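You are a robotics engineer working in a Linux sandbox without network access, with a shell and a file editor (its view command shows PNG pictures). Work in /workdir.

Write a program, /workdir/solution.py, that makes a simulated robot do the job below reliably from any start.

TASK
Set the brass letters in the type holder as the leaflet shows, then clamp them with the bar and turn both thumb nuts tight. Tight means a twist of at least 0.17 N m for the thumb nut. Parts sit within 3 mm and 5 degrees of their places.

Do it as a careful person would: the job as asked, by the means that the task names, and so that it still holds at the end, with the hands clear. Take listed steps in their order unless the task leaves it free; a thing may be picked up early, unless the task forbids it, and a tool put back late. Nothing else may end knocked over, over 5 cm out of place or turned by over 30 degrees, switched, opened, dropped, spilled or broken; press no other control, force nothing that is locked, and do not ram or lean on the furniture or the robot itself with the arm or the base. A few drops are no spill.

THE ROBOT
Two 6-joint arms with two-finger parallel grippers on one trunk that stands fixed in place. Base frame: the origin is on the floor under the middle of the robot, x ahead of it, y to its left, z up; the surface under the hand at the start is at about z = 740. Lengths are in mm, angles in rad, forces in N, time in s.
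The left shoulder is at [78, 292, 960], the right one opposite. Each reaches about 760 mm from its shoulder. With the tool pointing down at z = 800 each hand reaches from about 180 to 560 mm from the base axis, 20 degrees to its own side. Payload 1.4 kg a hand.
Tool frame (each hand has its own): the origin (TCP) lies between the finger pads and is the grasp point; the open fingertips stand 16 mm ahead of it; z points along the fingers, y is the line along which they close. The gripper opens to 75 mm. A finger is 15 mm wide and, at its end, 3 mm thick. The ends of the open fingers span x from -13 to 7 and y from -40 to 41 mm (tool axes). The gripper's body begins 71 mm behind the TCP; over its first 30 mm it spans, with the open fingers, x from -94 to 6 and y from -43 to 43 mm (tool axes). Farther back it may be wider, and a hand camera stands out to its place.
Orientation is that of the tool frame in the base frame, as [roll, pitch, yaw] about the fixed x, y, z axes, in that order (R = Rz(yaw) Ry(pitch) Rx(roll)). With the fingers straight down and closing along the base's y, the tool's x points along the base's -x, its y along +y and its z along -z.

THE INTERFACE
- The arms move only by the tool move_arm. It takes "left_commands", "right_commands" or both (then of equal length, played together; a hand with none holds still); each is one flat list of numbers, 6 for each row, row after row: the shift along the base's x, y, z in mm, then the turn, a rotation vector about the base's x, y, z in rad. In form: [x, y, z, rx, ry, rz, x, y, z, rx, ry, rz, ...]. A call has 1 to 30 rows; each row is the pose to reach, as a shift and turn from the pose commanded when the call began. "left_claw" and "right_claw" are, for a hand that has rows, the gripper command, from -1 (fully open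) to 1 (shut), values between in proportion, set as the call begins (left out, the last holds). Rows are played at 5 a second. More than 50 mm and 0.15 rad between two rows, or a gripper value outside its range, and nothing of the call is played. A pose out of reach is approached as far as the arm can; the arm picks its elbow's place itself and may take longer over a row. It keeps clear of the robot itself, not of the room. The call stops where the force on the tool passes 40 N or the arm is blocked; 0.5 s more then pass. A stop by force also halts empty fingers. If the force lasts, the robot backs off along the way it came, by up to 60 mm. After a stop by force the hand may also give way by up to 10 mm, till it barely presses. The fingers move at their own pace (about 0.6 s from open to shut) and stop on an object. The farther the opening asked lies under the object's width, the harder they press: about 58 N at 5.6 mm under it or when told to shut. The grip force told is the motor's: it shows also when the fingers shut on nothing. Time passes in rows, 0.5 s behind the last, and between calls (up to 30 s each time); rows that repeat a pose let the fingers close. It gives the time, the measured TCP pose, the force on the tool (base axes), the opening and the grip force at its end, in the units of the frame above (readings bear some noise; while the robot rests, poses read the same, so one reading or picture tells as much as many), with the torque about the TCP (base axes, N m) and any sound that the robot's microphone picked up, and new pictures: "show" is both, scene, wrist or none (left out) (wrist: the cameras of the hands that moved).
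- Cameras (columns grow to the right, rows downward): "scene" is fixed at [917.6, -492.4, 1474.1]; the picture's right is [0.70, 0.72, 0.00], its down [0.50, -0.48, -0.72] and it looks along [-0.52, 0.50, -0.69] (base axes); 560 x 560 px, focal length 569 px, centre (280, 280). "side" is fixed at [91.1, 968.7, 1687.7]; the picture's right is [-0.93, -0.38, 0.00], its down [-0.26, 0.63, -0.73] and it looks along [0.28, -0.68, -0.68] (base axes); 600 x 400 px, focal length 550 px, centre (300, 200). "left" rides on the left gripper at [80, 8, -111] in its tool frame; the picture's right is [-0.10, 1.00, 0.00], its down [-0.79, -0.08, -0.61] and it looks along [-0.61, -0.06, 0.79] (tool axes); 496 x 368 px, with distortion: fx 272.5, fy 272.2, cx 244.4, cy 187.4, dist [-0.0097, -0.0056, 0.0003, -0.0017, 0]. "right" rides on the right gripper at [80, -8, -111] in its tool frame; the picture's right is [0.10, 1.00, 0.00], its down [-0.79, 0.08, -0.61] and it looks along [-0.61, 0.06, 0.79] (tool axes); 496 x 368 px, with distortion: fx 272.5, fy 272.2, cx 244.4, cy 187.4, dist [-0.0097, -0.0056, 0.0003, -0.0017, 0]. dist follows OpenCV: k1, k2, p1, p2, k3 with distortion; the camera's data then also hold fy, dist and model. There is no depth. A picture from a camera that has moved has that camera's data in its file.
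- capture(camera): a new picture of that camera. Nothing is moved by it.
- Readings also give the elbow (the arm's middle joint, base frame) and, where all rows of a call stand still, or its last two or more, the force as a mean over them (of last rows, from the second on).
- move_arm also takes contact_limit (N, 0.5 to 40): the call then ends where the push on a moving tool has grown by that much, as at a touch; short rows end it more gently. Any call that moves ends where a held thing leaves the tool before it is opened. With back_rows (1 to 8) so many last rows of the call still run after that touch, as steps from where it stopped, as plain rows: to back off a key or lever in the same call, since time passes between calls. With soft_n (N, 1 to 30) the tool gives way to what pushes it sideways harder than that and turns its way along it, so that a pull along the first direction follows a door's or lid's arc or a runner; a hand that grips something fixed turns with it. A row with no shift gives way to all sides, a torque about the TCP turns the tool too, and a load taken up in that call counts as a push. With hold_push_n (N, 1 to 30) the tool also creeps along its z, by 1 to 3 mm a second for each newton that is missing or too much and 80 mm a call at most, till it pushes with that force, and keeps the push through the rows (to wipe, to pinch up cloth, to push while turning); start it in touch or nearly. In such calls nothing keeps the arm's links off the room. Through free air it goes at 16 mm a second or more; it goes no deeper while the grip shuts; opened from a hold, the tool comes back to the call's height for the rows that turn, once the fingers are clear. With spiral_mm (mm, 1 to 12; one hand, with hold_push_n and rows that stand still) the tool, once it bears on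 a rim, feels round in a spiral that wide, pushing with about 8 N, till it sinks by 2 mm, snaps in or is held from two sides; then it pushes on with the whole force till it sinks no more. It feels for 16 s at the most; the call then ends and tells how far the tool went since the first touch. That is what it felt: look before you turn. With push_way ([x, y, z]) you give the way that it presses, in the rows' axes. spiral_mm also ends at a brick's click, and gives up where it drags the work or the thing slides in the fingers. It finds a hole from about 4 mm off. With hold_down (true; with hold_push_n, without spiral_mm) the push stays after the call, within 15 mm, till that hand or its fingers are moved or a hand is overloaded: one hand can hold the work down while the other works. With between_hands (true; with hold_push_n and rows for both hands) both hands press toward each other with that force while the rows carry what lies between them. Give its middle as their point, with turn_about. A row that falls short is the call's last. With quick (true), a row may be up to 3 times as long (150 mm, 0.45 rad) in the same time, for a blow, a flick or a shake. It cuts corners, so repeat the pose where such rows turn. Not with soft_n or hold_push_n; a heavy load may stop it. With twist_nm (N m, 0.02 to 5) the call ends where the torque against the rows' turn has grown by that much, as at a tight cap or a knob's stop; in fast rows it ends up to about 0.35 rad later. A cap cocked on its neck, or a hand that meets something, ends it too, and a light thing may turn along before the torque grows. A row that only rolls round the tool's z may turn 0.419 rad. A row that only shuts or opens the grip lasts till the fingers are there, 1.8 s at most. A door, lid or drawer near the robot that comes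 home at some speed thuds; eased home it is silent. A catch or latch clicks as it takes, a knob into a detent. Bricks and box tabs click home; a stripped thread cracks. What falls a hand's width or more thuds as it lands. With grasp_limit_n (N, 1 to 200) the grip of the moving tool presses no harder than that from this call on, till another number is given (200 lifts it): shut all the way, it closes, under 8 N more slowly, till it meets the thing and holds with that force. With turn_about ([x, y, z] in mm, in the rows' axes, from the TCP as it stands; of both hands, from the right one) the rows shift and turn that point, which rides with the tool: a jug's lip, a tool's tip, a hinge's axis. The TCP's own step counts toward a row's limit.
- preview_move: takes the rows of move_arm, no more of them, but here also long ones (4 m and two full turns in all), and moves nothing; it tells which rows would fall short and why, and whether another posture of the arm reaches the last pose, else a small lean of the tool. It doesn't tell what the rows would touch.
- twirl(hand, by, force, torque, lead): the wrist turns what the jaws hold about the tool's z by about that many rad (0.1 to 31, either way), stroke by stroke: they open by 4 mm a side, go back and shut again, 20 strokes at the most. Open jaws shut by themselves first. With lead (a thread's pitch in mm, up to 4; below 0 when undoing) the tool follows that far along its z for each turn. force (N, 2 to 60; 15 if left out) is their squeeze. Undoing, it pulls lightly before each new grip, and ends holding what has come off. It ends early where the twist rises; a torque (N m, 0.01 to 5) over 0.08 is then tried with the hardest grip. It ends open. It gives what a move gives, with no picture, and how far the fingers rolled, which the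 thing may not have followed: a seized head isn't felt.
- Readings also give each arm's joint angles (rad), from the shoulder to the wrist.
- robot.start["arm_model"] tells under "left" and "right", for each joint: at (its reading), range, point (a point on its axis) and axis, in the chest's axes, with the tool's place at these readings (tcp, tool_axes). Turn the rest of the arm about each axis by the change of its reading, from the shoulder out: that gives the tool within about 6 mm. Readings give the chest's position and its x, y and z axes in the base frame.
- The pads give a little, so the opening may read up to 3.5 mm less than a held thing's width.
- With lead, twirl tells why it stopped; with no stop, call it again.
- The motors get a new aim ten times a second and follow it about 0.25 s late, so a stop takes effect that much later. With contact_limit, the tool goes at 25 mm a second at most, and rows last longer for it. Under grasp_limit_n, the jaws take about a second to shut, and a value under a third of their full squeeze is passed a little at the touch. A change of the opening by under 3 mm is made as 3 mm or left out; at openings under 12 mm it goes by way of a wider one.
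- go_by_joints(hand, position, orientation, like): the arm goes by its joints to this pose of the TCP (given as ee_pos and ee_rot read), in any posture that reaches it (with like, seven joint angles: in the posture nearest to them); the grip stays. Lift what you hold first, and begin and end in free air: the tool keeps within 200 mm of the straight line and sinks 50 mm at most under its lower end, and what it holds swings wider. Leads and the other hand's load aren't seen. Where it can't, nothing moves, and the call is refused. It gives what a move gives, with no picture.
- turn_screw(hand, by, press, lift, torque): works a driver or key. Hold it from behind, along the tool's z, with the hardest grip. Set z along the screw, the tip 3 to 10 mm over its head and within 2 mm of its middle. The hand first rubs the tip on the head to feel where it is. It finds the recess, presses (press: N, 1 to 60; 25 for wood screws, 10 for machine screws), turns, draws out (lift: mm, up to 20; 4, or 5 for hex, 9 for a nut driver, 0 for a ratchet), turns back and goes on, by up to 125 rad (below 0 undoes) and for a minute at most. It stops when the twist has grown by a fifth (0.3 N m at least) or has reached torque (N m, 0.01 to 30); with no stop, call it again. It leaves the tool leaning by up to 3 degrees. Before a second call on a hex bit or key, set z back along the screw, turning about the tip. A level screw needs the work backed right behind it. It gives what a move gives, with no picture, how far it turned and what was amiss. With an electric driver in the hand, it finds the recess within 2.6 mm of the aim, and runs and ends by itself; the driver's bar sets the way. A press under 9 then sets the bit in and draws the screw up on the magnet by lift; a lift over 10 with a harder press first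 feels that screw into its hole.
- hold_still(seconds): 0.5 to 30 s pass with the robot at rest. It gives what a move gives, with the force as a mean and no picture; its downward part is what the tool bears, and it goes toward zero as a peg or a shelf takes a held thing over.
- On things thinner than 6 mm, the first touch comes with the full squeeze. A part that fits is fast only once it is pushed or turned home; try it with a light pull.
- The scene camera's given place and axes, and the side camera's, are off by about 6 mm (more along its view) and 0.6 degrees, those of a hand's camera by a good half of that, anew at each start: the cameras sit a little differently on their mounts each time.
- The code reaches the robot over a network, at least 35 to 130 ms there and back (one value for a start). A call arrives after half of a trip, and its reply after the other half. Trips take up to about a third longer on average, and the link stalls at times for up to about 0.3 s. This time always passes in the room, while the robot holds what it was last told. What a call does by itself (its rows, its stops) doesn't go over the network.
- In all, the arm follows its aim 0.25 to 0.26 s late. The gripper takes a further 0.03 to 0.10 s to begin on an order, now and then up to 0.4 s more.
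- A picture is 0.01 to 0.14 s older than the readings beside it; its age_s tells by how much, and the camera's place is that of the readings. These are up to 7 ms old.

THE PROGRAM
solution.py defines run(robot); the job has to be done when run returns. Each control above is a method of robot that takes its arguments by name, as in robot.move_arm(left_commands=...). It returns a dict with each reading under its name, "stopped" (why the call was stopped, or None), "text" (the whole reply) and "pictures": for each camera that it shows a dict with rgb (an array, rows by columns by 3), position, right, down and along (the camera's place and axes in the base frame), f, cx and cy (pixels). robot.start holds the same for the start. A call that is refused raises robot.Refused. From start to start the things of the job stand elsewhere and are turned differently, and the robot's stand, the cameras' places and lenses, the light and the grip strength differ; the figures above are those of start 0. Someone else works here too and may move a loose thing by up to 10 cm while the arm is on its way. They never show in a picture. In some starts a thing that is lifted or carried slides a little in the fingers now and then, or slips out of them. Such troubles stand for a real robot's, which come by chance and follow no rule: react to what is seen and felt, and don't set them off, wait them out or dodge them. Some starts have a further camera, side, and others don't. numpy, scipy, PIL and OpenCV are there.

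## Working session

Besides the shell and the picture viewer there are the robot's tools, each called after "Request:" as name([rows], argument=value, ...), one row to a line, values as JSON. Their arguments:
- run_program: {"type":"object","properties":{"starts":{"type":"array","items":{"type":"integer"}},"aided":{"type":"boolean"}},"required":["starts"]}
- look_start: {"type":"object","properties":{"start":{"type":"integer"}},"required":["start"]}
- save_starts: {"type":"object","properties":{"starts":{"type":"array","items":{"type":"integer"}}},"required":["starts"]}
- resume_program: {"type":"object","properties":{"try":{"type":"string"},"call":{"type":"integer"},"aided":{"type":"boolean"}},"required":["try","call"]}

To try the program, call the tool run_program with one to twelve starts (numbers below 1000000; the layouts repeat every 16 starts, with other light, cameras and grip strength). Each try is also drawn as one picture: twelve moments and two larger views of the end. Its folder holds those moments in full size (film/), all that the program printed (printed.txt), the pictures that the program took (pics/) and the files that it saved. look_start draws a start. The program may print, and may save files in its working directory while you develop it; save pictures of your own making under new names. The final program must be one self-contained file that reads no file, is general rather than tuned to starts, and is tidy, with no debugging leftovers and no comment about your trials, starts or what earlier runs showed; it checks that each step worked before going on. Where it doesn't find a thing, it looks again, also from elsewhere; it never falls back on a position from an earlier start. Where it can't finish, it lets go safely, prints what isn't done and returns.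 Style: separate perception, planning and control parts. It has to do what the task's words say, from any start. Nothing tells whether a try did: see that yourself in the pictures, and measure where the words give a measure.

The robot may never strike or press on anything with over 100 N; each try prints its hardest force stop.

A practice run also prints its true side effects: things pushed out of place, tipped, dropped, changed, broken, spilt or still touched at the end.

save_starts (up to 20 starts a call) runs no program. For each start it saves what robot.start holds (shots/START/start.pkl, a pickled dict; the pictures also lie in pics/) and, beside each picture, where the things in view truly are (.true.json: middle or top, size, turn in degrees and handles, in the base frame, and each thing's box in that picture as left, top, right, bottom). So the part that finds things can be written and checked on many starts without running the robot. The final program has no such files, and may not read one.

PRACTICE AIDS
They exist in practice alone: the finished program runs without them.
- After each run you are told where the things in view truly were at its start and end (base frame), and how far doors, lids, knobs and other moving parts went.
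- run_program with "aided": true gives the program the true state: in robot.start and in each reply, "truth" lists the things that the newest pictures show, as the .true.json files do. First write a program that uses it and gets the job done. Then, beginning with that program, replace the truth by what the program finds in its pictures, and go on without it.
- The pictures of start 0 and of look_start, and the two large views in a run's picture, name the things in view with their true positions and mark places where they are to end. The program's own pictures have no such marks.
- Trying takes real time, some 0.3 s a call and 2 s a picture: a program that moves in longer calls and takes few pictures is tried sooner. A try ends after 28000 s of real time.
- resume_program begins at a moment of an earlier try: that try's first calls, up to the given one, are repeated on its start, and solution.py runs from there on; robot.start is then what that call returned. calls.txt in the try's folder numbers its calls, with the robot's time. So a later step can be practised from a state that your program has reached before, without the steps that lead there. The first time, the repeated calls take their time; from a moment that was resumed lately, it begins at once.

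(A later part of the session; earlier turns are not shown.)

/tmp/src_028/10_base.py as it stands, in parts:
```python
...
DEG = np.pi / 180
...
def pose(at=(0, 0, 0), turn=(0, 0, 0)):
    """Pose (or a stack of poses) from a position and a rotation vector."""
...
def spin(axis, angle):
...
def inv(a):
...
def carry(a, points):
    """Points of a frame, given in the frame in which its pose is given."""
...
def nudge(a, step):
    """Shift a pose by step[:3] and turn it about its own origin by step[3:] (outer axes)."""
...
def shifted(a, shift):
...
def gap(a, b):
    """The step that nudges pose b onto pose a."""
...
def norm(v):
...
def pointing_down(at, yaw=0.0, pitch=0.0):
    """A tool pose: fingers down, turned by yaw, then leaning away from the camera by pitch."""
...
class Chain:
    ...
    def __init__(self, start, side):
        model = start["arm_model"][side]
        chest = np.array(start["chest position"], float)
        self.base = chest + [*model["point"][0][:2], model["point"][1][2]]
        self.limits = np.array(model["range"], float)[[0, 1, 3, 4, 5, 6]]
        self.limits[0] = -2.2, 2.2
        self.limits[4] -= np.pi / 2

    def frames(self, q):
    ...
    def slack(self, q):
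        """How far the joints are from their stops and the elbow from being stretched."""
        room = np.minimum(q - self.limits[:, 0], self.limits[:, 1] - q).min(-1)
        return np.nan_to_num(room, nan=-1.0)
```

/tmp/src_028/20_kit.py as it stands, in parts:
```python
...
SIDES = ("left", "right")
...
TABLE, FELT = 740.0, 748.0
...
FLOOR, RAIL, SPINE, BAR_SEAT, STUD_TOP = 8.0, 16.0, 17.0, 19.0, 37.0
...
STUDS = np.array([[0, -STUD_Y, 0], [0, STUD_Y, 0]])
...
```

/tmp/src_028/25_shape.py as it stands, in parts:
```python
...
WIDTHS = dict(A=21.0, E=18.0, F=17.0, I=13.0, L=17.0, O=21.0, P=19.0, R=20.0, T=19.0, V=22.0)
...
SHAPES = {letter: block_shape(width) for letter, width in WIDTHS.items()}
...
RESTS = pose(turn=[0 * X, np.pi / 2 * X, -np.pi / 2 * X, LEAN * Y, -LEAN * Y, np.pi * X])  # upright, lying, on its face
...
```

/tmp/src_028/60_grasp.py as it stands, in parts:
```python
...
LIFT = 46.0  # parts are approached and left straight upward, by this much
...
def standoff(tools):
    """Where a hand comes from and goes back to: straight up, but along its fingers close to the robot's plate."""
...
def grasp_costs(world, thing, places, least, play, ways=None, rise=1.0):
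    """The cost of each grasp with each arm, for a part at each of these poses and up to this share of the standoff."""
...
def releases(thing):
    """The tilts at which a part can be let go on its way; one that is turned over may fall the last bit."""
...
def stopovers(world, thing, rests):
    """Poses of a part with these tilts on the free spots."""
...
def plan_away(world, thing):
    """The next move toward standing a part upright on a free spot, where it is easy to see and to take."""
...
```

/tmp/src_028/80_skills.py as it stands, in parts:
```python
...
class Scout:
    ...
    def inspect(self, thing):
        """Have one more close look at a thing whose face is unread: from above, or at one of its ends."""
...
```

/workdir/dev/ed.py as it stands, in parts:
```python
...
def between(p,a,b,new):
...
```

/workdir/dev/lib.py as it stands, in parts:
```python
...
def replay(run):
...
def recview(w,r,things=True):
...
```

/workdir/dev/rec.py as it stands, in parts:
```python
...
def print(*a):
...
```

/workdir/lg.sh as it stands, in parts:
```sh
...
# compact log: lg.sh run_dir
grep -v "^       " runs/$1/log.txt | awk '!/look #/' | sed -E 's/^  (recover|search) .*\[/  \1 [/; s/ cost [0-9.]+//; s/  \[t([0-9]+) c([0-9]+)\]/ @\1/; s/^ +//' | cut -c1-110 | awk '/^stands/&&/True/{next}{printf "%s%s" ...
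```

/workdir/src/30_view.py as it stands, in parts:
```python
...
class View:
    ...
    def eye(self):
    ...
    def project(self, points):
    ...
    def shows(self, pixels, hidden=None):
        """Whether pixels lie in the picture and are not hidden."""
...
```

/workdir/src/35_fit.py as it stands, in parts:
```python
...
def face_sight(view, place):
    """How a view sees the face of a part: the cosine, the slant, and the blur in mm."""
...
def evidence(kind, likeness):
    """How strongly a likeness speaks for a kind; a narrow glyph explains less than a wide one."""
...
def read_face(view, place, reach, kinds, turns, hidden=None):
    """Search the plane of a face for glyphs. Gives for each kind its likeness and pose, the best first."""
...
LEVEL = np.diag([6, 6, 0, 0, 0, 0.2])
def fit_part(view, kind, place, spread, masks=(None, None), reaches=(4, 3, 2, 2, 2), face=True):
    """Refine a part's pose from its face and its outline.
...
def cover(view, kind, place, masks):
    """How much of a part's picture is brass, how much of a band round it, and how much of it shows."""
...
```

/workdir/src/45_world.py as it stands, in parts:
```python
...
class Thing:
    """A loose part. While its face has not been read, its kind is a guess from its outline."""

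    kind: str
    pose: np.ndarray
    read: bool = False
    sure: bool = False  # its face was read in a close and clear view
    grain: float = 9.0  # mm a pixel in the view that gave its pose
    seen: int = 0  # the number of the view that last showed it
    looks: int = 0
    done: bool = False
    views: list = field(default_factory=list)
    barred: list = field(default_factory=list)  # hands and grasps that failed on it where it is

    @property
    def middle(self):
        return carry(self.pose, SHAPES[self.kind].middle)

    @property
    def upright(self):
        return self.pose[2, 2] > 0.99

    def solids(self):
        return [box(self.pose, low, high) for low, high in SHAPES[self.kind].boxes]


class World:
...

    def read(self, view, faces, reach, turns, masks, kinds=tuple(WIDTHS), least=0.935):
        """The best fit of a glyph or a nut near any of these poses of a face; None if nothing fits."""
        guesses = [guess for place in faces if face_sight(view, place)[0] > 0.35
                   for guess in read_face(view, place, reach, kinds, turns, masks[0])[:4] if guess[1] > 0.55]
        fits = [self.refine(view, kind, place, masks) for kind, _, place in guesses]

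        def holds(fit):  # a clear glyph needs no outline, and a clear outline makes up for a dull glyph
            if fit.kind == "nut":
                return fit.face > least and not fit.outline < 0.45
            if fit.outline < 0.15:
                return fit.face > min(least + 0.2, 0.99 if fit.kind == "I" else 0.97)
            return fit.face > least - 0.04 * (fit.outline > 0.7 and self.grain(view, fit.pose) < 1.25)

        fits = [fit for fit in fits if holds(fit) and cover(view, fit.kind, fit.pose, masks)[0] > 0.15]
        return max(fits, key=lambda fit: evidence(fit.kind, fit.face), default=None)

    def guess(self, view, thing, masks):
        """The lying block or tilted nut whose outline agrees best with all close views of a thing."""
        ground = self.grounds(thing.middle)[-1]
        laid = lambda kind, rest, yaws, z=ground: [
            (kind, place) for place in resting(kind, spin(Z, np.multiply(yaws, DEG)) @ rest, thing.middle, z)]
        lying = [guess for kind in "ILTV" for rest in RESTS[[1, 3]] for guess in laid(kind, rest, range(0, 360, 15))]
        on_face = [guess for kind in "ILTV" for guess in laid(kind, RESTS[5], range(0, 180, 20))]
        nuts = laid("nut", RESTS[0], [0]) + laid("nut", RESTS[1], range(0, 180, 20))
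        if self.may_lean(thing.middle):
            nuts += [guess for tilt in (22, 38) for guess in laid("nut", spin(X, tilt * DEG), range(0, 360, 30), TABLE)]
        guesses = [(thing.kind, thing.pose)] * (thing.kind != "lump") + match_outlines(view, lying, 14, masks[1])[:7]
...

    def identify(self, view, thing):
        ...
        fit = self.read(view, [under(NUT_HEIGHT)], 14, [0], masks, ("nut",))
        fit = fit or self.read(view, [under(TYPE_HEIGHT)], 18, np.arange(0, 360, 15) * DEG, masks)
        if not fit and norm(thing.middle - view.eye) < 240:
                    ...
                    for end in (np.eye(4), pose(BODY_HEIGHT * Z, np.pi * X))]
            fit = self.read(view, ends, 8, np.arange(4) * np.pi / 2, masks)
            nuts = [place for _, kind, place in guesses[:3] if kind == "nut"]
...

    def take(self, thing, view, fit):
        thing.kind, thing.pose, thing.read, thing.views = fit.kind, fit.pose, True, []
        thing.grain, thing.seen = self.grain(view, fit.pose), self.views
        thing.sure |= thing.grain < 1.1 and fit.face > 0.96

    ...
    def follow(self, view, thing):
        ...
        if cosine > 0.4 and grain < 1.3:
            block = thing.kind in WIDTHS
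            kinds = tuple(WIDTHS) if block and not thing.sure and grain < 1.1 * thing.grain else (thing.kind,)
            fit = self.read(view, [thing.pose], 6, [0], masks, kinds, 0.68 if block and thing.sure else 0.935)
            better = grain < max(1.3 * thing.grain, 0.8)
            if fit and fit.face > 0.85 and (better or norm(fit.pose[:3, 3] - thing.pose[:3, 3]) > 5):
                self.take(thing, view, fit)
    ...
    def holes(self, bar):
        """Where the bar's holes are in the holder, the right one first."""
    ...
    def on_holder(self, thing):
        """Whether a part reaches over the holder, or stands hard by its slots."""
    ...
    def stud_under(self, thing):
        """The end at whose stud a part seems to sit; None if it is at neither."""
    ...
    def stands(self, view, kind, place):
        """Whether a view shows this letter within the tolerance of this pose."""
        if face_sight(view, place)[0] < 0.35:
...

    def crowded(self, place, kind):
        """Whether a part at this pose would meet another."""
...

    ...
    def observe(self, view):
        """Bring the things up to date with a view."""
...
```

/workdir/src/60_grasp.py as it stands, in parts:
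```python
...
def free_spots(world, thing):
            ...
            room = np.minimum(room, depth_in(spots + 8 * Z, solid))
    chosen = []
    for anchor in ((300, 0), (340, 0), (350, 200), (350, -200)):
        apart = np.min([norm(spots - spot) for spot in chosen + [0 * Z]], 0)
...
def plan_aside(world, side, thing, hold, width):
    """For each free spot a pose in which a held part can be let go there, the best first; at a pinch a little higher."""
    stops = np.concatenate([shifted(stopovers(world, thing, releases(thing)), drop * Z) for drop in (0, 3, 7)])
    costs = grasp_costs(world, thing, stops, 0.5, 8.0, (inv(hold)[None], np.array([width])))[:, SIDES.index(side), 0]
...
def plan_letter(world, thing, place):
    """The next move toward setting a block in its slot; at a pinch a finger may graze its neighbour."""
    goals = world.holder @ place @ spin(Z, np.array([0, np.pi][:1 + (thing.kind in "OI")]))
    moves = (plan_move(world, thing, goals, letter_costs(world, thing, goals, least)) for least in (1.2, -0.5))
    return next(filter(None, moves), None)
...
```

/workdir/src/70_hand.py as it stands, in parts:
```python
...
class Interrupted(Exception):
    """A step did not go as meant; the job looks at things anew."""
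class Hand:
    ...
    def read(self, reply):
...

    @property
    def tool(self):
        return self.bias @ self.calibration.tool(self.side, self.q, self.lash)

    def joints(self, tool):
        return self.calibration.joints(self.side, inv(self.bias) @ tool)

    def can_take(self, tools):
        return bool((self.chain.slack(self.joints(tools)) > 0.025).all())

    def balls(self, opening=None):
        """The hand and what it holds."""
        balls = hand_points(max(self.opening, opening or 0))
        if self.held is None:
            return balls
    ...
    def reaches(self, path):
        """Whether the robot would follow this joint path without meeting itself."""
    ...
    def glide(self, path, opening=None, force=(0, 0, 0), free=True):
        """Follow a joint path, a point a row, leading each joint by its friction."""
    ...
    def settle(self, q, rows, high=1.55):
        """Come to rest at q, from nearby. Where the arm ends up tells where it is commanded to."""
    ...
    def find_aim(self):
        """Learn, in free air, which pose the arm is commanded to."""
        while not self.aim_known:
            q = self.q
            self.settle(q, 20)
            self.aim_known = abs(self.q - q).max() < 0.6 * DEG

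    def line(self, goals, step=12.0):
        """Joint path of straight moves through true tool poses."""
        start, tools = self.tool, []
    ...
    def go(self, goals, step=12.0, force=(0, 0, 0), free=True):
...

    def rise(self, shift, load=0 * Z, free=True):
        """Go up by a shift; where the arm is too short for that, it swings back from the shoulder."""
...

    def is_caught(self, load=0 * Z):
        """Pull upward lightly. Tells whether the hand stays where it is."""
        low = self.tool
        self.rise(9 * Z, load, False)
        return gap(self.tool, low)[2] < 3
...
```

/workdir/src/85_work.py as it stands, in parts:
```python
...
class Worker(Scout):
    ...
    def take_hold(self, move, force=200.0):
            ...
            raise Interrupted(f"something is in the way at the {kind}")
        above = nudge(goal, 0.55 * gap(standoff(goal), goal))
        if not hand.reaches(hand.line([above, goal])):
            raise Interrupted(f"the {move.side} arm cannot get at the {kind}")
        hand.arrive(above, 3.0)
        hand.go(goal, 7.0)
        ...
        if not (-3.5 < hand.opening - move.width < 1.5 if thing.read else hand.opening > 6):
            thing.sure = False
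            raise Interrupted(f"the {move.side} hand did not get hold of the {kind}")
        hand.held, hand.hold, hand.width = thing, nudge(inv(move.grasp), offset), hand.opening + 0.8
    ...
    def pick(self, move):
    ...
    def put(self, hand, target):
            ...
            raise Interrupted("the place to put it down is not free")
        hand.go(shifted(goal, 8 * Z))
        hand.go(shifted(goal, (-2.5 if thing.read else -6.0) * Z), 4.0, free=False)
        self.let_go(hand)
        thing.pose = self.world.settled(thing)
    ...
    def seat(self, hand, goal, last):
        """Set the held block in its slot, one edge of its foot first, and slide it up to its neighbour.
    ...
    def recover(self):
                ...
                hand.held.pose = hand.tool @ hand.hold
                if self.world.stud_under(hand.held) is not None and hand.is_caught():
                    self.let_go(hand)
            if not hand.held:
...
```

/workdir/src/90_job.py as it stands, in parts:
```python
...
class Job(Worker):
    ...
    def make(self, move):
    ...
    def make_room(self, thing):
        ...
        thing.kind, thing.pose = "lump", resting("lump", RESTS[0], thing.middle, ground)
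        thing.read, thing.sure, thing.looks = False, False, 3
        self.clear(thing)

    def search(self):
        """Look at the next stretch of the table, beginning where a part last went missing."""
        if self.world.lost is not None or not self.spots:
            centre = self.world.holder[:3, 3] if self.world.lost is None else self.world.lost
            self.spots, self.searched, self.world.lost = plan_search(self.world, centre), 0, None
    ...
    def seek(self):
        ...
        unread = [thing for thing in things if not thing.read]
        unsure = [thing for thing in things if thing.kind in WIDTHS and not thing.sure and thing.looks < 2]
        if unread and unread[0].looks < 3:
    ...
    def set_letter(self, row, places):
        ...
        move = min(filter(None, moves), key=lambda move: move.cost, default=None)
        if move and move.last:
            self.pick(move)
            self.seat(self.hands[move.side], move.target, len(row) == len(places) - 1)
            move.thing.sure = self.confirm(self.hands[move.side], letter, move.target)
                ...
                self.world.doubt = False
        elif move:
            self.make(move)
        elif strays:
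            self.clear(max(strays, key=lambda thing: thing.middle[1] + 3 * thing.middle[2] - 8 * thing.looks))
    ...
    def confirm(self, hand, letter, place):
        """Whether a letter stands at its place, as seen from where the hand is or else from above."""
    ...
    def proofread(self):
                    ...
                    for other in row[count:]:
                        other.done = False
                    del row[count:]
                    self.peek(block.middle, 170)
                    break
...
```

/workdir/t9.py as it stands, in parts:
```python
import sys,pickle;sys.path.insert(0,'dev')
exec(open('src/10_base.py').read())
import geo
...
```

```bash
cd /workdir && cat > /tmp/ed3.py <<'E'
from dev.ed import *
W='src/45_world.py'
sub(W,'''    barred: list = field(default_factory=list)  # hands and grasps that failed on it where it is
''','''    barred: list = field(default_factory=list)  # hands and grasps that failed on it where it is
    votes: dict = field(default_factory=dict)  # for each letter, what the views so far say for it
''')
sub(W,'''    def solids(self):
''','''    @property
    def leans(self):
        return (RESTS[:, 2, :3] @ self.pose[2, :3]).max() < 0.99

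    @property
    def lead(self):
        """How much more speaks for its letter than for any other."""
        return np.ptp(sorted(self.votes.values())[-2:]) if self.votes else 0.0

    def distrust(self):
        self.sure, self.votes = False, {}

    def solids(self):
''')
sub(W,'''    def read(self, view, faces, reach, turns, masks, kinds=tuple(WIDTHS), least=0.935):
        """The best fit of a glyph or a nut near any of these poses of a face; None if nothing fits."""
''','''    def read(self, view, faces, reach, turns, masks, kinds=tuple(WIDTHS), least=0.935, votes=None):
        """The best fit of a glyph or a nut near any of these poses of a face; None if nothing fits.

        One letter may pass for another in a single view. With votes, the letter must be the best in all views together.
        """
''')
between(W,'''        fits = [fit for fit in fits if holds(fit) and cover''','''    def guess(''','''        scores = {kind: max([0] + [evidence(kind, fit.face) for fit in fits if fit.kind == kind and fit.face > 0])
                  for kind in kinds}
        fits = [fit for fit in fits if holds(fit) and cover(view, fit.kind, fit.pose, masks)[0] > 0.15]
        if fits and votes is not None:
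            votes.update({kind: votes.get(kind, 0) + max(scores[kind] - max(scores.values()), -6) for kind in kinds})
            fits = [fit for fit in fits if fit.kind == max(votes, key=votes.get)]
        return max(fits, key=lambda fit: evidence(fit.kind, fit.face), default=None)

''')
sub(W,'np.arange(0, 360, 15) * DEG, masks)','np.arange(0, 360, 15) * DEG, masks, votes=thing.votes)')
sub(W,'np.arange(4) * np.pi / 2, masks)','np.arange(4) * np.pi / 2, masks, votes=thing.votes)')
sub(W,'''        thing.kind, thing.pose, thing.read, thing.views = fit.kind, fit.pose, True, []
''','''        flipped = fit.kind in REVERSIBLE and fit.pose[:3, 0] @ thing.pose[:3, 0] < 0
        thing.kind, thing.pose, thing.read, thing.views = fit.kind, fit.pose @ spin(Z, np.pi * flipped), True, []
''')
between(W,'''            block = thing.kind in WIDTHS
            kinds =''','''            if fit and fit.face > 0.85''','''            block, fit = thing.kind in WIDTHS, None
            if block and thing.lead < 9:
                fit = self.read(view, [thing.pose], 6, [0, np.pi], masks, votes=thing.votes)
            fit = fit or self.read(view, [thing.pose], 6, [0], masks, (thing.kind,), 0.68 if block and thing.sure else 0.935)
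            better = fit and fit.kind != thing.kind or grain < max(1.3 * thing.grain, 0.8)
''')
between(W,'''        """Whether a view shows this letter within''','''    def crowded''','''        """Whether a view shows this letter, rather than any other, within the tolerance of this pose."""
        if face_sight(view, place)[0] < 0.6:
            return False
        guesses = read_face(view, place, 6, tuple(WIDTHS), [0, np.pi], view.hidden)
        rivals = [guess for guess in guesses[:2] if guess[0] != kind]
        fit, *others = [fit_part(view, letter, found, LEVEL, (view.hidden, 1 + view.hidden), (2, 2, 2))
                        for letter, _, found in read_face(view, place, 6, (kind,), [0], view.hidden) + rivals]
        if any(evidence(other.kind, other.face) > evidence(kind, fit.face) + 2 for other in others):
            return False
        error = gap(fit.pose, place)
        return fit.face > 0.85 and norm(error[:3]) < 2.8 and norm(error[3:]) < 5 * DEG

''')
G='src/60_grasp.py'
between(G,'''    stops = np.concatenate([shifted(stopovers(world, thing, releases(thing)), drop''','''    chosen = []
    for k in np.argsort(costs)''','''    hanging = pointing_down(0 * Z) @ shifted(hold, -hold[:3, 3])
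    tilts = np.array([*(RESTS if thing.kind in WIDTHS else releases(thing)), hanging])
    stops = np.concatenate([shifted(stopovers(world, thing, tilts), drop * Z) for drop in (0, 3, 7)])
    costs = grasp_costs(world, thing, stops, 0.5, 8.0, (inv(hold)[None], np.array([width])))[:, SIDES.index(side), 0]
    costs += 1 - stops[:, 2, 2] + norm(stops[:, :3, 3] - thing.middle) / 1000 + np.repeat([0, 1, 2], len(stops) // 3)
''')
sub(G,'''    goals = world.holder @ place @ spin(Z, np.array([0, np.pi][:1 + (thing.kind in "OI")]))
''','''    if thing.leans:  # its tilt is known too poorly for the slot
        move = plan_away(world, thing)
        return move and replace(move, last=False, cost=move.cost + 2)
    goals = world.holder @ place @ spin(Z, np.array([0, np.pi][:1 + (thing.kind in REVERSIBLE)]))
''')
H='src/70_hand.py'
between(H,'''        """Learn, in free air, which''','''    def line(''','''        """Learn, in free air, which pose the arm is commanded to."""
        for last in (False, False, False, True):
            if not self.aim_known:
                q = np.clip(self.q, self.chain.limits[:, 0] + 0.07, self.chain.limits[:, 1] - 0.07)
                self.settle(q, 20)
                self.aim_known = last or abs(self.q - q).max() < 0.6 * DEG

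''')
between(H,'''    def rise(self''','''    def is_caught''','''    def way_up(self, shift):
        """Joint path up by a shift; where the arm is too short for that, it swings back from the shoulder."""
        path = [self.q]
        for q in self.joints(shifted(self.tool, np.outer(np.arange(1, 5) / 4, shift))):
            path.append(q if self.chain.slack(q) > 0.025 else path[-1] - shift[2] / 1800 * np.eye(6)[1])
        return np.array(path[1:])

    def retreat(self):
        """Draw back from the work, and forward as well if the robot's own body is in the way."""
        back = gap(standoff(self.tool), self.tool)[:3]
        ways = [self.way_up(shift) for shift in (back, LIFT * (Z + 0.4 * X), LIFT * (Z + X))]
        self.glide(next(filter(self.reaches, ways), ways[0]))

''')
sub(H,'self.rise(9 * Z, load, False)','self.glide(self.way_up(9 * Z), force=load, free=False)')
sub('src/10_base.py','''        self.limits[4] -= np.pi / 2
''','''        self.limits[2, 0] = 0.35  # the elbow is not to be stretched quite straight
        self.limits[4] -= np.pi / 2
''')
sub('src/10_base.py','"""How far the joints are from their stops and the elbow from being stretched."""','"""How far the joints are from their stops."""')
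K='src/85_work.py'
sub(K,'''        above = nudge(goal, 0.55 * gap(standoff(goal), goal))
''','''        above = nudge(goal, 0.55 * gap(standoff(goal), goal))
        if not thing.read and self.world.on_holder(thing):  # it may lie down in a slot, so the fingers go to the rails
            goal = shifted(goal, -np.clip(carry(goal, hand.balls()[:, :3])[:, 2].min() - TABLE - RAIL, 0, 10) * Z)
''')
sub(K,'            thing.sure = False\n','            thing.distrust()\n')
sub(K,'''        hand.go(shifted(goal, 8 * Z))
        hand.go(shifted(goal, (-2.5 if thing.read else -6.0) * Z), 4.0, free=False)
''','''        down = shifted(goal, (-2.5 if thing.read else -6.0) * Z)
        if not hand.reaches(hand.line(shifted(down, -3 * Z))):
            raise Interrupted(f"the {hand.side} arm cannot get down there")
        hand.go(shifted(goal, 8 * Z))
        hand.go(down, 4.0, free=False)
''')
J='src/90_job.py'
sub(J,'''        thing.read, thing.sure, thing.looks = False, False, 3
''','''        thing.read, thing.looks = False, 3
        thing.distrust()
''')
sub(J,'''        if self.world.lost is not None or not self.spots:
''','''        if self.searched and not self.spots:  # what is missing may have been taken for another letter
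            for thing in self.world.things:
                thing.votes = {}
        if self.world.lost is not None or not self.spots:
''')
sub(J,'thing.kind in WIDTHS and not thing.sure and thing.looks < 2]','thing.kind in WIDTHS and not thing.done and thing.lead < 9 and thing.looks < 2]')
between(J,'''        if move and move.last:
            self.pick(move)
            self.seat''','''        elif move:
            self.make(move)
        elif strays''','''        if move and move.thing.lead < 3.5 and move.thing.looks < 2:
            self.inspect(move.thing)
        elif move and move.last:
            self.pick(move)
            self.seat(self.hands[move.side], move.target, len(row) == len(places) - 1)
            if self.confirm(self.hands[move.side], letter, move.target):
                move.thing.pose, move.thing.done, move.thing.looks = move.target, True, 0
                row.append(move.thing)
                self.world.doubt = False
            else:
                move.thing.distrust()
''')
sub(J,'''                        other.done = False
''','''                        other.done = False
                    block.distrust()
''')
E
PYTHONPATH=. python /tmp/ed3.py; sed -n 1,40p src/20_kit.py | cut -c1-150
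```

```text
# ======================================================================================
# What is known of the hand, the kit and the leaflet
# ======================================================================================

SIDES = ("left", "right")
OPEN = 75.0
TIP = 16.0  # the fingertips stand this far ahead of the TCP
FLARE = ((-62, -50, -36, -22, -10, 0, 8, 16), (-92, -68, -50, -36, -25, -16, -10, -6.5))  # far edge: z, x
TABLE, FELT = 740.0, 748.0

# The holder's frame lies under its middle; x points from the red stripe to the far slot.
HOLDER_HALF = (43.0, 135.0)
FLOOR, RAIL, SPINE, BAR_SEAT, STUD_TOP = 8.0, 16.0, 17.0, 19.0, 37.0
SLOT_INNER, SLOT_OUTER = 8.5, 32.3
STRIPE = (-40.7, -34.5, 125.5)
STUD_Y = 112.5
STUDS = np.array([[0, -STUD_Y, 0], [0, STUD_Y, 0]])
PITCH, THREAD_TOP = 1.0, 33.0  # a nut slips on a stud till its underside is at THREAD_TOP
FELT_HALF, TRAY_HALF = (139.0, 104.0), (145.0, 110.0)

# The leaflet: each word runs from -y to +y in its slot, glyph tops toward +x.
ROWS = (("ORRAVEL", 1, 70.2), ("ATELIER", -1, 63.8))  # word, side of the spine, half length
SPARES = "FP"

# Kinds of edges: the change of colour on going outward across them.
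DARK, LIGHT, BLUE, RED, BRASS, STEEL, STEEL_FOOT = range(7)
EDGE_COLOURS = np.array([[1 / 3, 1 / 3, 1 / 3], [-1 / 3, -1 / 3, -1 / 3], [0.5, 0, -0.5], [-0.5, 0.5, 0]], np.float32)


@dataclass
class Outline:
    """Points on the edges of a body, each with the edge's direction, outward side and kind."""

    points: np.ndarray
    along: np.ndarray
    outward: np.ndarray
    kind: np.ndarray

    @staticmethod
    def of(edges, spacing):
```

```bash
cd /workdir && cat > /tmp/ed4.py <<'E'
from dev.ed import *
sub('src/45_world.py','''        return np.ptp(sorted(self.votes.values())[-2:]) if self.votes else 0.0
''','''        return min([self.votes.get(self.kind, 0) - vote for kind, vote in self.votes.items() if kind != self.kind], default=0)
''')
sub('src/20_kit.py','''SPARES = "FP"
''','''SPARES = "FP"
REVERSIBLE = ("O", "I")  # these look the same when turned by half a circle
''')
sub('src/85_work.py','''                if self.world.stud_under(hand.held) is not None and hand.is_caught():
''','''                on_studs = hand.held.kind == "bar" and abs(self.world.holes(hand.held) - STUDS).max(1).min() < STUD_TOP + 2
                if on_studs or self.world.stud_under(hand.held) is not None and hand.is_caught():
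''')
E
PYTHONPATH=. python /tmp/ed4.py; cat > c4.py <<'E'
from dev.lib import *
import re
for run in sys.argv[1:]:
    R,w=replay('runs/'+run);t0=time.time()
    log=open('runs/'+run+'/log.txt').read();first=int(re.search(r'look #(\d+)',log).group(1))
    w.things=[]
    for n in range(14,first+4):
        if 'camera' not in R[n] or R[n]['held']:continue
        v=recview(w,R[n],False);w.observe(v)
    print(run,'%.0fs'%(time.time()-t0),' '.join('%s%s(%d,%d)%.0f'%(t.kind,'' if t.read else '?',*t.middle[:2],t.lead) for t in sorted(w.things,key=lambda t:t.kind)))
    bad=tot=0;t0=time.time();gs=[]
    for n in range(first,len(R),3):
        if 'camera' not in R[n] or R[n]['held']:continue
        v=recview(w,R[n])
        if any(t.kind=='bar' and w.on_holder(t) for t in w.things):break
        for t in w.things:
            if t.done and t.kind in WIDTHS and face_sight(v,t.pose)[0]>.6 and norm(t.middle-v.eye)<240 and v.shows(v.project(carry(t.pose,SHAPES[t.kind].corners))).all():
                tot+=1
                if not w.stands(v,t.kind,t.pose):
                    _,l,f=read_face(v,t.pose,6,(t.kind,),[0],v.hidden)[0];fit=fit_part(v,t.kind,f,LEVEL,(v.hidden,1+v.hidden),(2,2,2));e=gap(fit.pose,t.pose)
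                    gs.append('%s#%d %.2f %.1f%s'%(t.kind,n,fit.face,norm(e[:3]),' RIVAL' if fit.face>.85 and norm(e[:3])<2.8 and norm(e[3:])<5*DEG else ''))
    print('   stands',tot,'%.0fs'%(time.time()-t0),gs[:8])
E
(python c4.py 029_start16 029_start17 029_start18 029_start19 > /tmp/o1 2>&1 &  python c4.py 029_start21 029_start22 029_start23 028_start20 > /tmp/o2 2>&1; wait); cat /tmp/o1 /tmp/o2
```

```text
029_start16 35s A(532,399)9 A(535,222)8 E(526,261)10 F(475,231)11 I(459,439)4 L?(262,258)0 L(410,296)10 O(308,356)12 O(504,-59)6 P(345,296)10 R(410,261)12 R(487,-216)12 R(552,-215)11 T?(323,154)0 T(422,-217)11 V(360,-218)11 nut(302,-230)0 nut(483,-300)0
   stands 4 1s []
029_start17 20s A(241,191)11 A(503,355)4 E(350,341)13 E(350,219)11 F(383,168)10 I(214,299)10 L(220,154)5 L?(179,233)0 L(315,152)13 O(271,303)12 O(408,-113)6 P(253,236)11 R(456,175)11 R(389,-269)12 R(454,-269)12 T(186,-336)9 V(258,-269)5 nut(300,-467)0 nut(461,-355)0
   stands 49 4s ['V#58 0.98 3.6', 'E#58 0.98 3.4', 'E#148 0.98 3.0']
029_start18 28s A(363,287)11 A(584,426)2 E(606,219)10 E(398,180)13 E(652,294)4 F(532,221)11 I?(472,141)0 L(572,274)10 L(470,250)10 O(381,335)12 O(356,1)12 P(401,285)5 R(401,220)11 R(533,-218)12 R(396,-459)6 T(468,-218)5 V(532,-452)4 nut(550,-268)0 nut(648,-248)0
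   stands 23 2s []
029_start19 17s A(285,326)9 A(305,260)10 E(378,353)11 E(452,249)10 E(546,245)6 F(350,211)11 I?(307,123)0 L(285,211)10 L(212,228)10 O(427,317)12 O(397,-73)6 P(220,277)11 R(401,217)12 R(374,-228)12 R(242,-440)6 T(181,-296)8 V(180,-246)9 nut(250,-298)0 nut(457,-312)0
   stands 17 2s []
029_start21 19s A(422,230)10 A(586,166)6 E(423,123)14 E(533,104)11 F(481,116)9 I(411,289)15 L(307,180)8 L(522,186)9 O(354,240)12 P(351,182)11 R(351,117)11 R(480,-323)12 R(544,-324)12 T?(415,42)0 T(277,-401)10 V(453,-543)13 nut(326,-414)0 nut(398,-330)0
   stands 126 8s ['I#109 0.15 6.8', 'I#112 0.54 5.3', 'I#115 0.61 1.6', 'R#142 0.81 1.8', 'R#157 0.79 2.1', 'R#205 0.74 2.2']
029_start22 22s A(403,229)10 E(594,244)14 E(513,269)9 E(618,327)9 F(528,212)11 I(411,167)6 L(465,257)10 L(354,237)10 O(486,329)12 O(351,1)11 P(397,275)6 R(356,283)12 R(595,-223)8 T(613,-448)7 V?(433,424)0 V(327,-303)9 lump?(411,-429)0 nut(640,-279)0 nut(639,-231)0
   stands 12 1s []
029_start23 21s E(463,381)11 E(432,283)13 E(540,220)14 F(442,216)10 I(399,374)15 L(398,244)9 L(472,283)10 O(512,321)12 O(462,-67)6 P(311,281)10 R(268,220)12 R(443,-224)11 R(507,-223)12 T(378,-224)6 V?(223,368)0 V?(580,305)0 V(312,-224)5 nut(448,-261)0 nut(537,-282)0
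   stands 32 2s ['R#120 0.99 3.0']
028_start20 31s A(489,277)7 A(606,309)7 E(544,254)10 E(375,294)10 E(569,355)12 F(541,217)11 I?(428,138)0 L(448,252)13 L(335,200)9 O(555,425)6 P(411,283)10 R(606,260)14 R(554,-462)6 R(604,-223)9 T(474,-221)9 V(409,-222)12 nut(559,-265)0 nut(628,-301)0
   stands 8 1s []
```

```bash
cd /workdir && ls && cat build.sh && wc -l src/*.py dev/*.py e4.py && cat dev/rec.py && cat e4.py
```

```text
__pycache__
b1.py
b2.py
b3.py
build.sh
c1.py
c2.py
c3.py
c4.py
colours.pkl
dev
e1.py
e2.py
e3.py
e4.py
e5.py
e6.py
e7.py
f1.py
f10.py
f11.py
f2.py
f3.py
f4.py
f5.py
f6.py
f7.py
f8.py
f9.py
fit1.pkl
fit1.py
fit2.py
fit3.pkl
fit3.py
fit4.py
g1.pkl
g1.py
g2.pkl
g2.py
g3.pkl
g3.py
g4.py
g5.py
g6.py
g7.py
g8.py
g9.py
h1.py
h2.py
h3.py
h4.py
h5.py
h6.py
h7.py
h8.py
h9.py
k1.py
k2.py
k3.py
l1.pkl
l2.pkl
lg.sh
log.txt
mkds.py
mont.py
n1.py
n2.py
n3.py
n4.py
n5.py
n6.py
o1.txt
o2.txt
p1.py
p2.py
p3.py
p4.py
pics
q1.py
q2.py
q3.py
q4.py
runs
s1.py
shots
sm.sh
solution.py
src
start0
t1.py
t10.py
t11.py
t12.py
t13.py
t14.py
t2.py
t3.py
t4.py
t5.py
t6.py
t7.py
t8.py
t9.py
tl.sh
truth.py
v1.py
v2.py
v3.py
v4.py
vr.py
vw.py
#!/bin/bash
# build.sh [experiment.py]  -> solution.py
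cd /workdir; cat src/[1-9]*.py $@ > solution.py; python - <<'P'
import runpy,ast,builtins
g=runpy.run_path('solution.py');t=ast.parse(open('solution.py').read())
stored={n.id for n in ast.walk(t) if isinstance(n,ast.Name) and isinstance(n.ctx,ast.Store)}|{a.arg for a in ast.walk(t) if isinstance(a,ast.arg)}|{n.name for n in ast.walk(t) if isinstance(n,(ast.FunctionDef,ast.ExceptHandler))}
print('built; undefined:',{n.id for n in ast.walk(t) if isinstance(n,ast.Name)}-stored-set(g)-set(dir(builtins)))
P
   157 src/10_base.py
   112 src/20_kit.py
   125 src/25_shape.py
   378 src/30_view.py
   253 src/35_fit.py
   456 src/45_world.py
    83 src/50_space.py
    49 src/55_route.py
   332 src/60_grasp.py
   204 src/70_hand.py
   170 src/80_skills.py
   262 src/85_work.py
   272 src/90_job.py
    69 dev/base.py
     9 dev/ed.py
    35 dev/geo.py
    52 dev/lib.py
   157 dev/rec.py
     1 e4.py
  3176 total


# ---- dev only
import pickle,time,traceback
np.set_printoptions(precision=1,suppress=True,linewidth=190)
REC=[];TAG=[''];W=[];STATES={};VERBOSE=[False]
import builtins
LOG=[]
def print(*a):
    s=' '.join(map(str,a))
    if not LOG:LOG.append(open('log.txt','w'))
    LOG[0].write(s+'\n');LOG[0].flush()
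    if s.startswith(('END','Not done','The type is','DEV')):builtins.print(s[:130])
class Proxy:
    def __init__(s,robot,n=0):s.r=robot;s.start=robot.start;s.Refused=robot.Refused;s.n=n;s.clock=robot.start.get('clock',0)
    def __getattr__(s,name):
        def call(**k):
            s.n+=1
            try:r=getattr(s.r,name)(**k)
            except s.Refused as e:print('     REFUSED',name,e);raise
            s.clock=r.get('clock',s.clock)
            if name=='preview_move' and 'every row is in reach' not in r['text']:print('     preview:',r['text'][:60],'...',r['text'][r['text'].find('('):][:90])
            if any(x in r.get('text','') for x in ('sound','heard','crack','thud')):print('     SOUND',[l for l in r['text'].split('\n') if any(x in l for x in ('sound','heard','crack','thud'))])
            if r.get('stopped'):print('     STOPPED',r['stopped'])
            return r
        return call
_pic=Hand.picture
def _picture(self):
    p=_pic(self);REC.append(dict(side=self.side,pic={k:v for k,v in p.items() if k!='rgb'},png=cv2.imencode('.png',p['rgb'])[1],q=self.q.copy(),lash=self.lash.copy(),opening=self.opening,tag=TAG[0],t=self.reply['clock'],
      held=self.held and (self.held.kind,self.hold.copy()),things=[(t.kind,t.pose.copy(),t.read,t.done,t.grain) for t in W[0].world.things] if W else []));return p
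Hand.picture=_picture
_loc=Calibration.locate
def _locate(self,view,*a,**k):
    n=_loc(self,view,*a,**k);REC[-1].update(camera=view.camera,tool=view.tool,n=n,x=self.x.copy());return n
Calibration.locate=_locate
_init=Scout.__init__
def _i(self,robot):
    _init(self,robot);W[:]=[self]
Scout.__init__=_i
def clock():return W[0].robot.clock
GOAL=[None]
def where(hand):
    A=W[0].world.holder[:3,:3];g=gap(hand.tool@hand.hold,GOAL[0]);return '%s %s F%s'%(g[:3]@A,g[3:]@A/DEG,np.array(hand.reply[hand.side+'_force']))
def _trace(cls,name):
    f=getattr(cls,name)
    def g(self,*a,**k):
        r=f(self,*a,**k)
        if GOAL[0] is not None and self.held:print('       %-7s'%name,where(self))
        return r
    setattr(cls,name,g)
_trace(Hand,'go');_trace(Hand,'press')
_look=Scout.look
def _l(self,hand,*a,**k):
    h0=hand.hold;t0=hand.tool;v=_look(self,hand,*a,**k)
    if VERBOSE[0]:
        s='     look #%d %s t%.0f n%d jump %s'%(len(REC)-1,hand.side[0],clock(),v.support,gap(hand.tool,t0)[:3])
        if hand.held:s+=' held '+('%s f%.2f o%.2f'%(gap(hand.hold,h0)*[1,1,1,57,57,57],v.held.face,v.held.outline) if v.held else 'UNSEEN')
        print(s)
    return v
Scout.look=_l
def name(t):return '%s%s(%d,%d,%d%s)'%(t.kind,'!' if t.sure else '' if t.read else '?',*t.middle.round(),'' if t.upright else ' t%.0f'%(np.arccos(np.clip(t.pose[2,2],-1,1))/DEG))
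def things():return ' '.join(name(t) for t in W[0].world.things if not t.done)
def _log(cls,fn,text,goal=None):
    f=getattr(cls,fn)
    def g(self,*a,**k):
        print('  %s %s  [t%.0f c%d]'%(fn.replace('take_hold','pick'),text(self,*a,**k),clock(),self.robot.n))
        if goal:GOAL[0]=goal(self,*a,**k)
        try:return f(self,*a,**k)
        finally:
            if goal:GOAL[0]=None
    setattr(cls,fn,g)
_log(Worker,'take_hold',lambda s,m,*a:'%s %s w%.0f cost %.1f %s'%(name(m.thing),m.side,m.width,m.cost,'last' if m.last else ''))
_log(Worker,'put',lambda s,h,t:'%s tilt %.0f'%(t[:3,3],np.arccos(np.clip(t[2,2],-1,1))/DEG))
_log(Worker,'seat',lambda s,h,g,l:h.held.kind,lambda s,h,g,l:g)
_log(Scout,'inspect',lambda s,t:name(t))
for fn in ('recover','proofread','search'):_log(Job,fn,lambda s:things() if fn=='search' else '')
_log(Job,'make_room',lambda s,t:name(t))
_st=World.stands
def _stands(self,view,kind,place):
    r=_st(self,view,kind,place);_,l,f=read_face(view,place,6,(kind,),[0],view.hidden)[0];fit=fit_part(view,kind,f,LEVEL,(view.hidden,1+view.hidden),(2,2,2))
    g=gap(fit.pose,place);print('     stands',kind,r,'%.2f'%fit.face,(g[:3]@self.holder[:3,:3])[:2],'%.1f'%(g[5]/DEG));return r
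World.stands=_stands
def pack(w):
    T=list(w.world.things);tp=lambda t:{k:v for k,v in t.__dict__.items() if k!='views'}
    return pickle.dumps(dict(cal={k:v for k,v in w.calibration.__dict__.items() if k!='chains'},things=[tp(t) for t in T],
      job={k:v for k,v in w.__dict__.items() if k not in('robot','world','calibration','hands','rows','nuts')},nuts=[T.index(n) if n in T else None for n in w.nuts],rows=[[T.index(b) for b in r if b in T] for r in w.rows],
      hands={s:{k:v for k,v in h.__dict__.items() if k not in('robot','chain','calibration','reply','held')} for s,h in w.hands.items()}))
def restore(robot,path,call):
    D=pickle.load(open('/workdir/runs/'+path+'/rec.pkl','rb'));S=pickle.loads(D['states'][call])
    p=Proxy(robot,call);p.start=D['start'];w=Job(p);w.calibration.__dict__.update(S['cal'])
    w.world.things=[Thing(**t) for t in S['things']];w.__dict__.update({k:v for k,v in S['job'].items() if k!='places'});w.surveyed=True;w.rows=[[w.world.things[i] for i in r] for r in S['rows']]
    w.nuts=[None if i is None else w.world.things[i] for i in S.get('nuts',[None,None])]
    for s,h in w.hands.items():h.__dict__.update(S['hands'][s])
    return w
_adv=Job.advance
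def _advance(self):
    STATES[self.robot.n]=pack(self);TAG[0]='work';VERBOSE[0]=self.surveyed
    if len(STATES)==2:print('survey done t%.0f'%clock(),self.calibration.x[60:]);print(things())
    return _adv(self)
Job.advance=_advance
def dump(w):
    cal={k:v for k,v in w.calibration.__dict__.items() if k!='chains'};STATES[w.robot.n]=pack(w)
    pickle.dump(dict(start=dict(w.robot.start),rec=REC,cal=cal,states=STATES),open('rec.pkl','wb'))
    print('END t%.0f call %d mishaps %d rows'%(clock(),w.robot.n,w.mishaps),[''.join(b.kind for b in r) for r in w.rows],things())
def state(hand,ref=None,tag=''):
    H=W[0].world.holder;r=hand.reply;s=hand.side;p=inv(H)@hand.tool@(hand.hold if hand.held else np.eye(4))
    lag=gap(hand.aim,hand.chain.tool(hand.q+hand.SAG))
    print('    %-8s t%.0f p%s yaw %.1f F%s M%s lag%s %s op%.1f g%.0f %s'%(tag,clock(),p[:3,3],heading(p[:3,0])/DEG,np.array(r[s+'_force']),r[s+'_ft_torque'],lag[:3],lag[3:]/DEG,hand.opening,r[s+'_grip_force'],r.get('sound') or ''))

_log(Worker,'lay_bar',lambda s,h,g:'',lambda s,h,g:g)
_log(Worker,'lower_bar_end',lambda s,m,e:e)
_log(Worker,'start_nut',lambda s,h,k,g:'%s %.0f'%(k.side,k.angle/DEG))
_log(Job,'seek_bar',lambda s:'')
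_w=where
def where(hand):
    if hand.held.kind!='bar':return _w(hand)
    h=W[0].world.holes(Thing('bar',hand.tool@hand.hold))-STUDS;return '%s %s F%s'%(h[0],h[1],np.array(hand.reply[hand.side+'_force']))
def _after(cls,fn,text):
    f=getattr(cls,fn)
    def g(self,*a,**k):
        r=f(self,*a,**k);print('     %s %s'%(fn,text(self,r,*a)));return r
    setattr(cls,fn,g)
_after(World,'locate_bar',lambda s,r,b,v:'%s %s %s'%(r,(s.holes(b)-STUDS).ravel(),b.middle))
_fbe=find_bar_end
def find_bar_end(v,p,h):
    r=_fbe(v,p,h);print('     bar end #%d'%(len(REC)-1),r,'%.2f %.2f %.2f'%DBG[-1]);return r
_after(Hand,'is_caught',lambda s,r,*a:r)
_after(Groping,'sank',lambda s,r,a,b:'%s %s'%(r,b))
_after(World,'nut_height',lambda s,r,*a:r and '%.1f'%r)
_after(Worker,'pull_tight',lambda s,r,h,k,z:'%.2f read %s tilt %.0f angle %.0f'%(r,' '.join('%.2f'%x for x in TW[-14:]),np.arccos(-k.pinch[2,2])/DEG,k.angle/DEG))
TW=[];_tw=Hand.twist
def _twist(s):TW.append(_tw(s));return TW[-1]
Hand.twist=_twist
_after(Worker,'turn',lambda s,r,h,k,z:'  h%.1f M%.2f lag %.1f F%s g%.0f %s t%.0f'%(z,_tw(h),gap(h.aim,h.chain.tool(h.q))[5]/DEG,np.array(h.reply[h.side+'_force']),h.reply[h.side+'_grip_force'],'SOUND '+h.reply['text'][:300] if 'sound' in h.reply['text'] or 'hear' in h.reply['text'] else '',clock()))
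LIMIT=[3500]
class Limit(BaseException):pass
_adv2=Job.advance
def _advance2(self):
    if clock()>LIMIT[0] or self.mishaps>24:raise Limit('dev limit')
    try:return _adv2(self)
    except (Interrupted,self.robot.Refused):raise
    except Exception:print('BUG',traceback.format_exc()[-900:]);raise
Job.advance=_advance2
def go(w):
    try:w.run()
    except Limit:print('DEV LIMIT')
    finally:dump(w)
_ci=Hand.close_in
def _close_in(s,goal):
    a=gap(s.tool,goal)[:3];n=s.robot.n;_ci(s,goal)
    if s.robot.n>n:print('     close_in',a,'x%d'%(s.robot.n-n),gap(s.tool,goal)[:3])
Hand.close_in=_close_in
_gr=Hand.grip
def _grip(s,opening,*a,**k):
    _gr(s,opening,*a,**k)
    if opening==0 and not 16<s.opening<25:print('     shut to %.1f'%s.opening)
Hand.grip=_grip
def run(robot):go(Job(Proxy(robot)))
```

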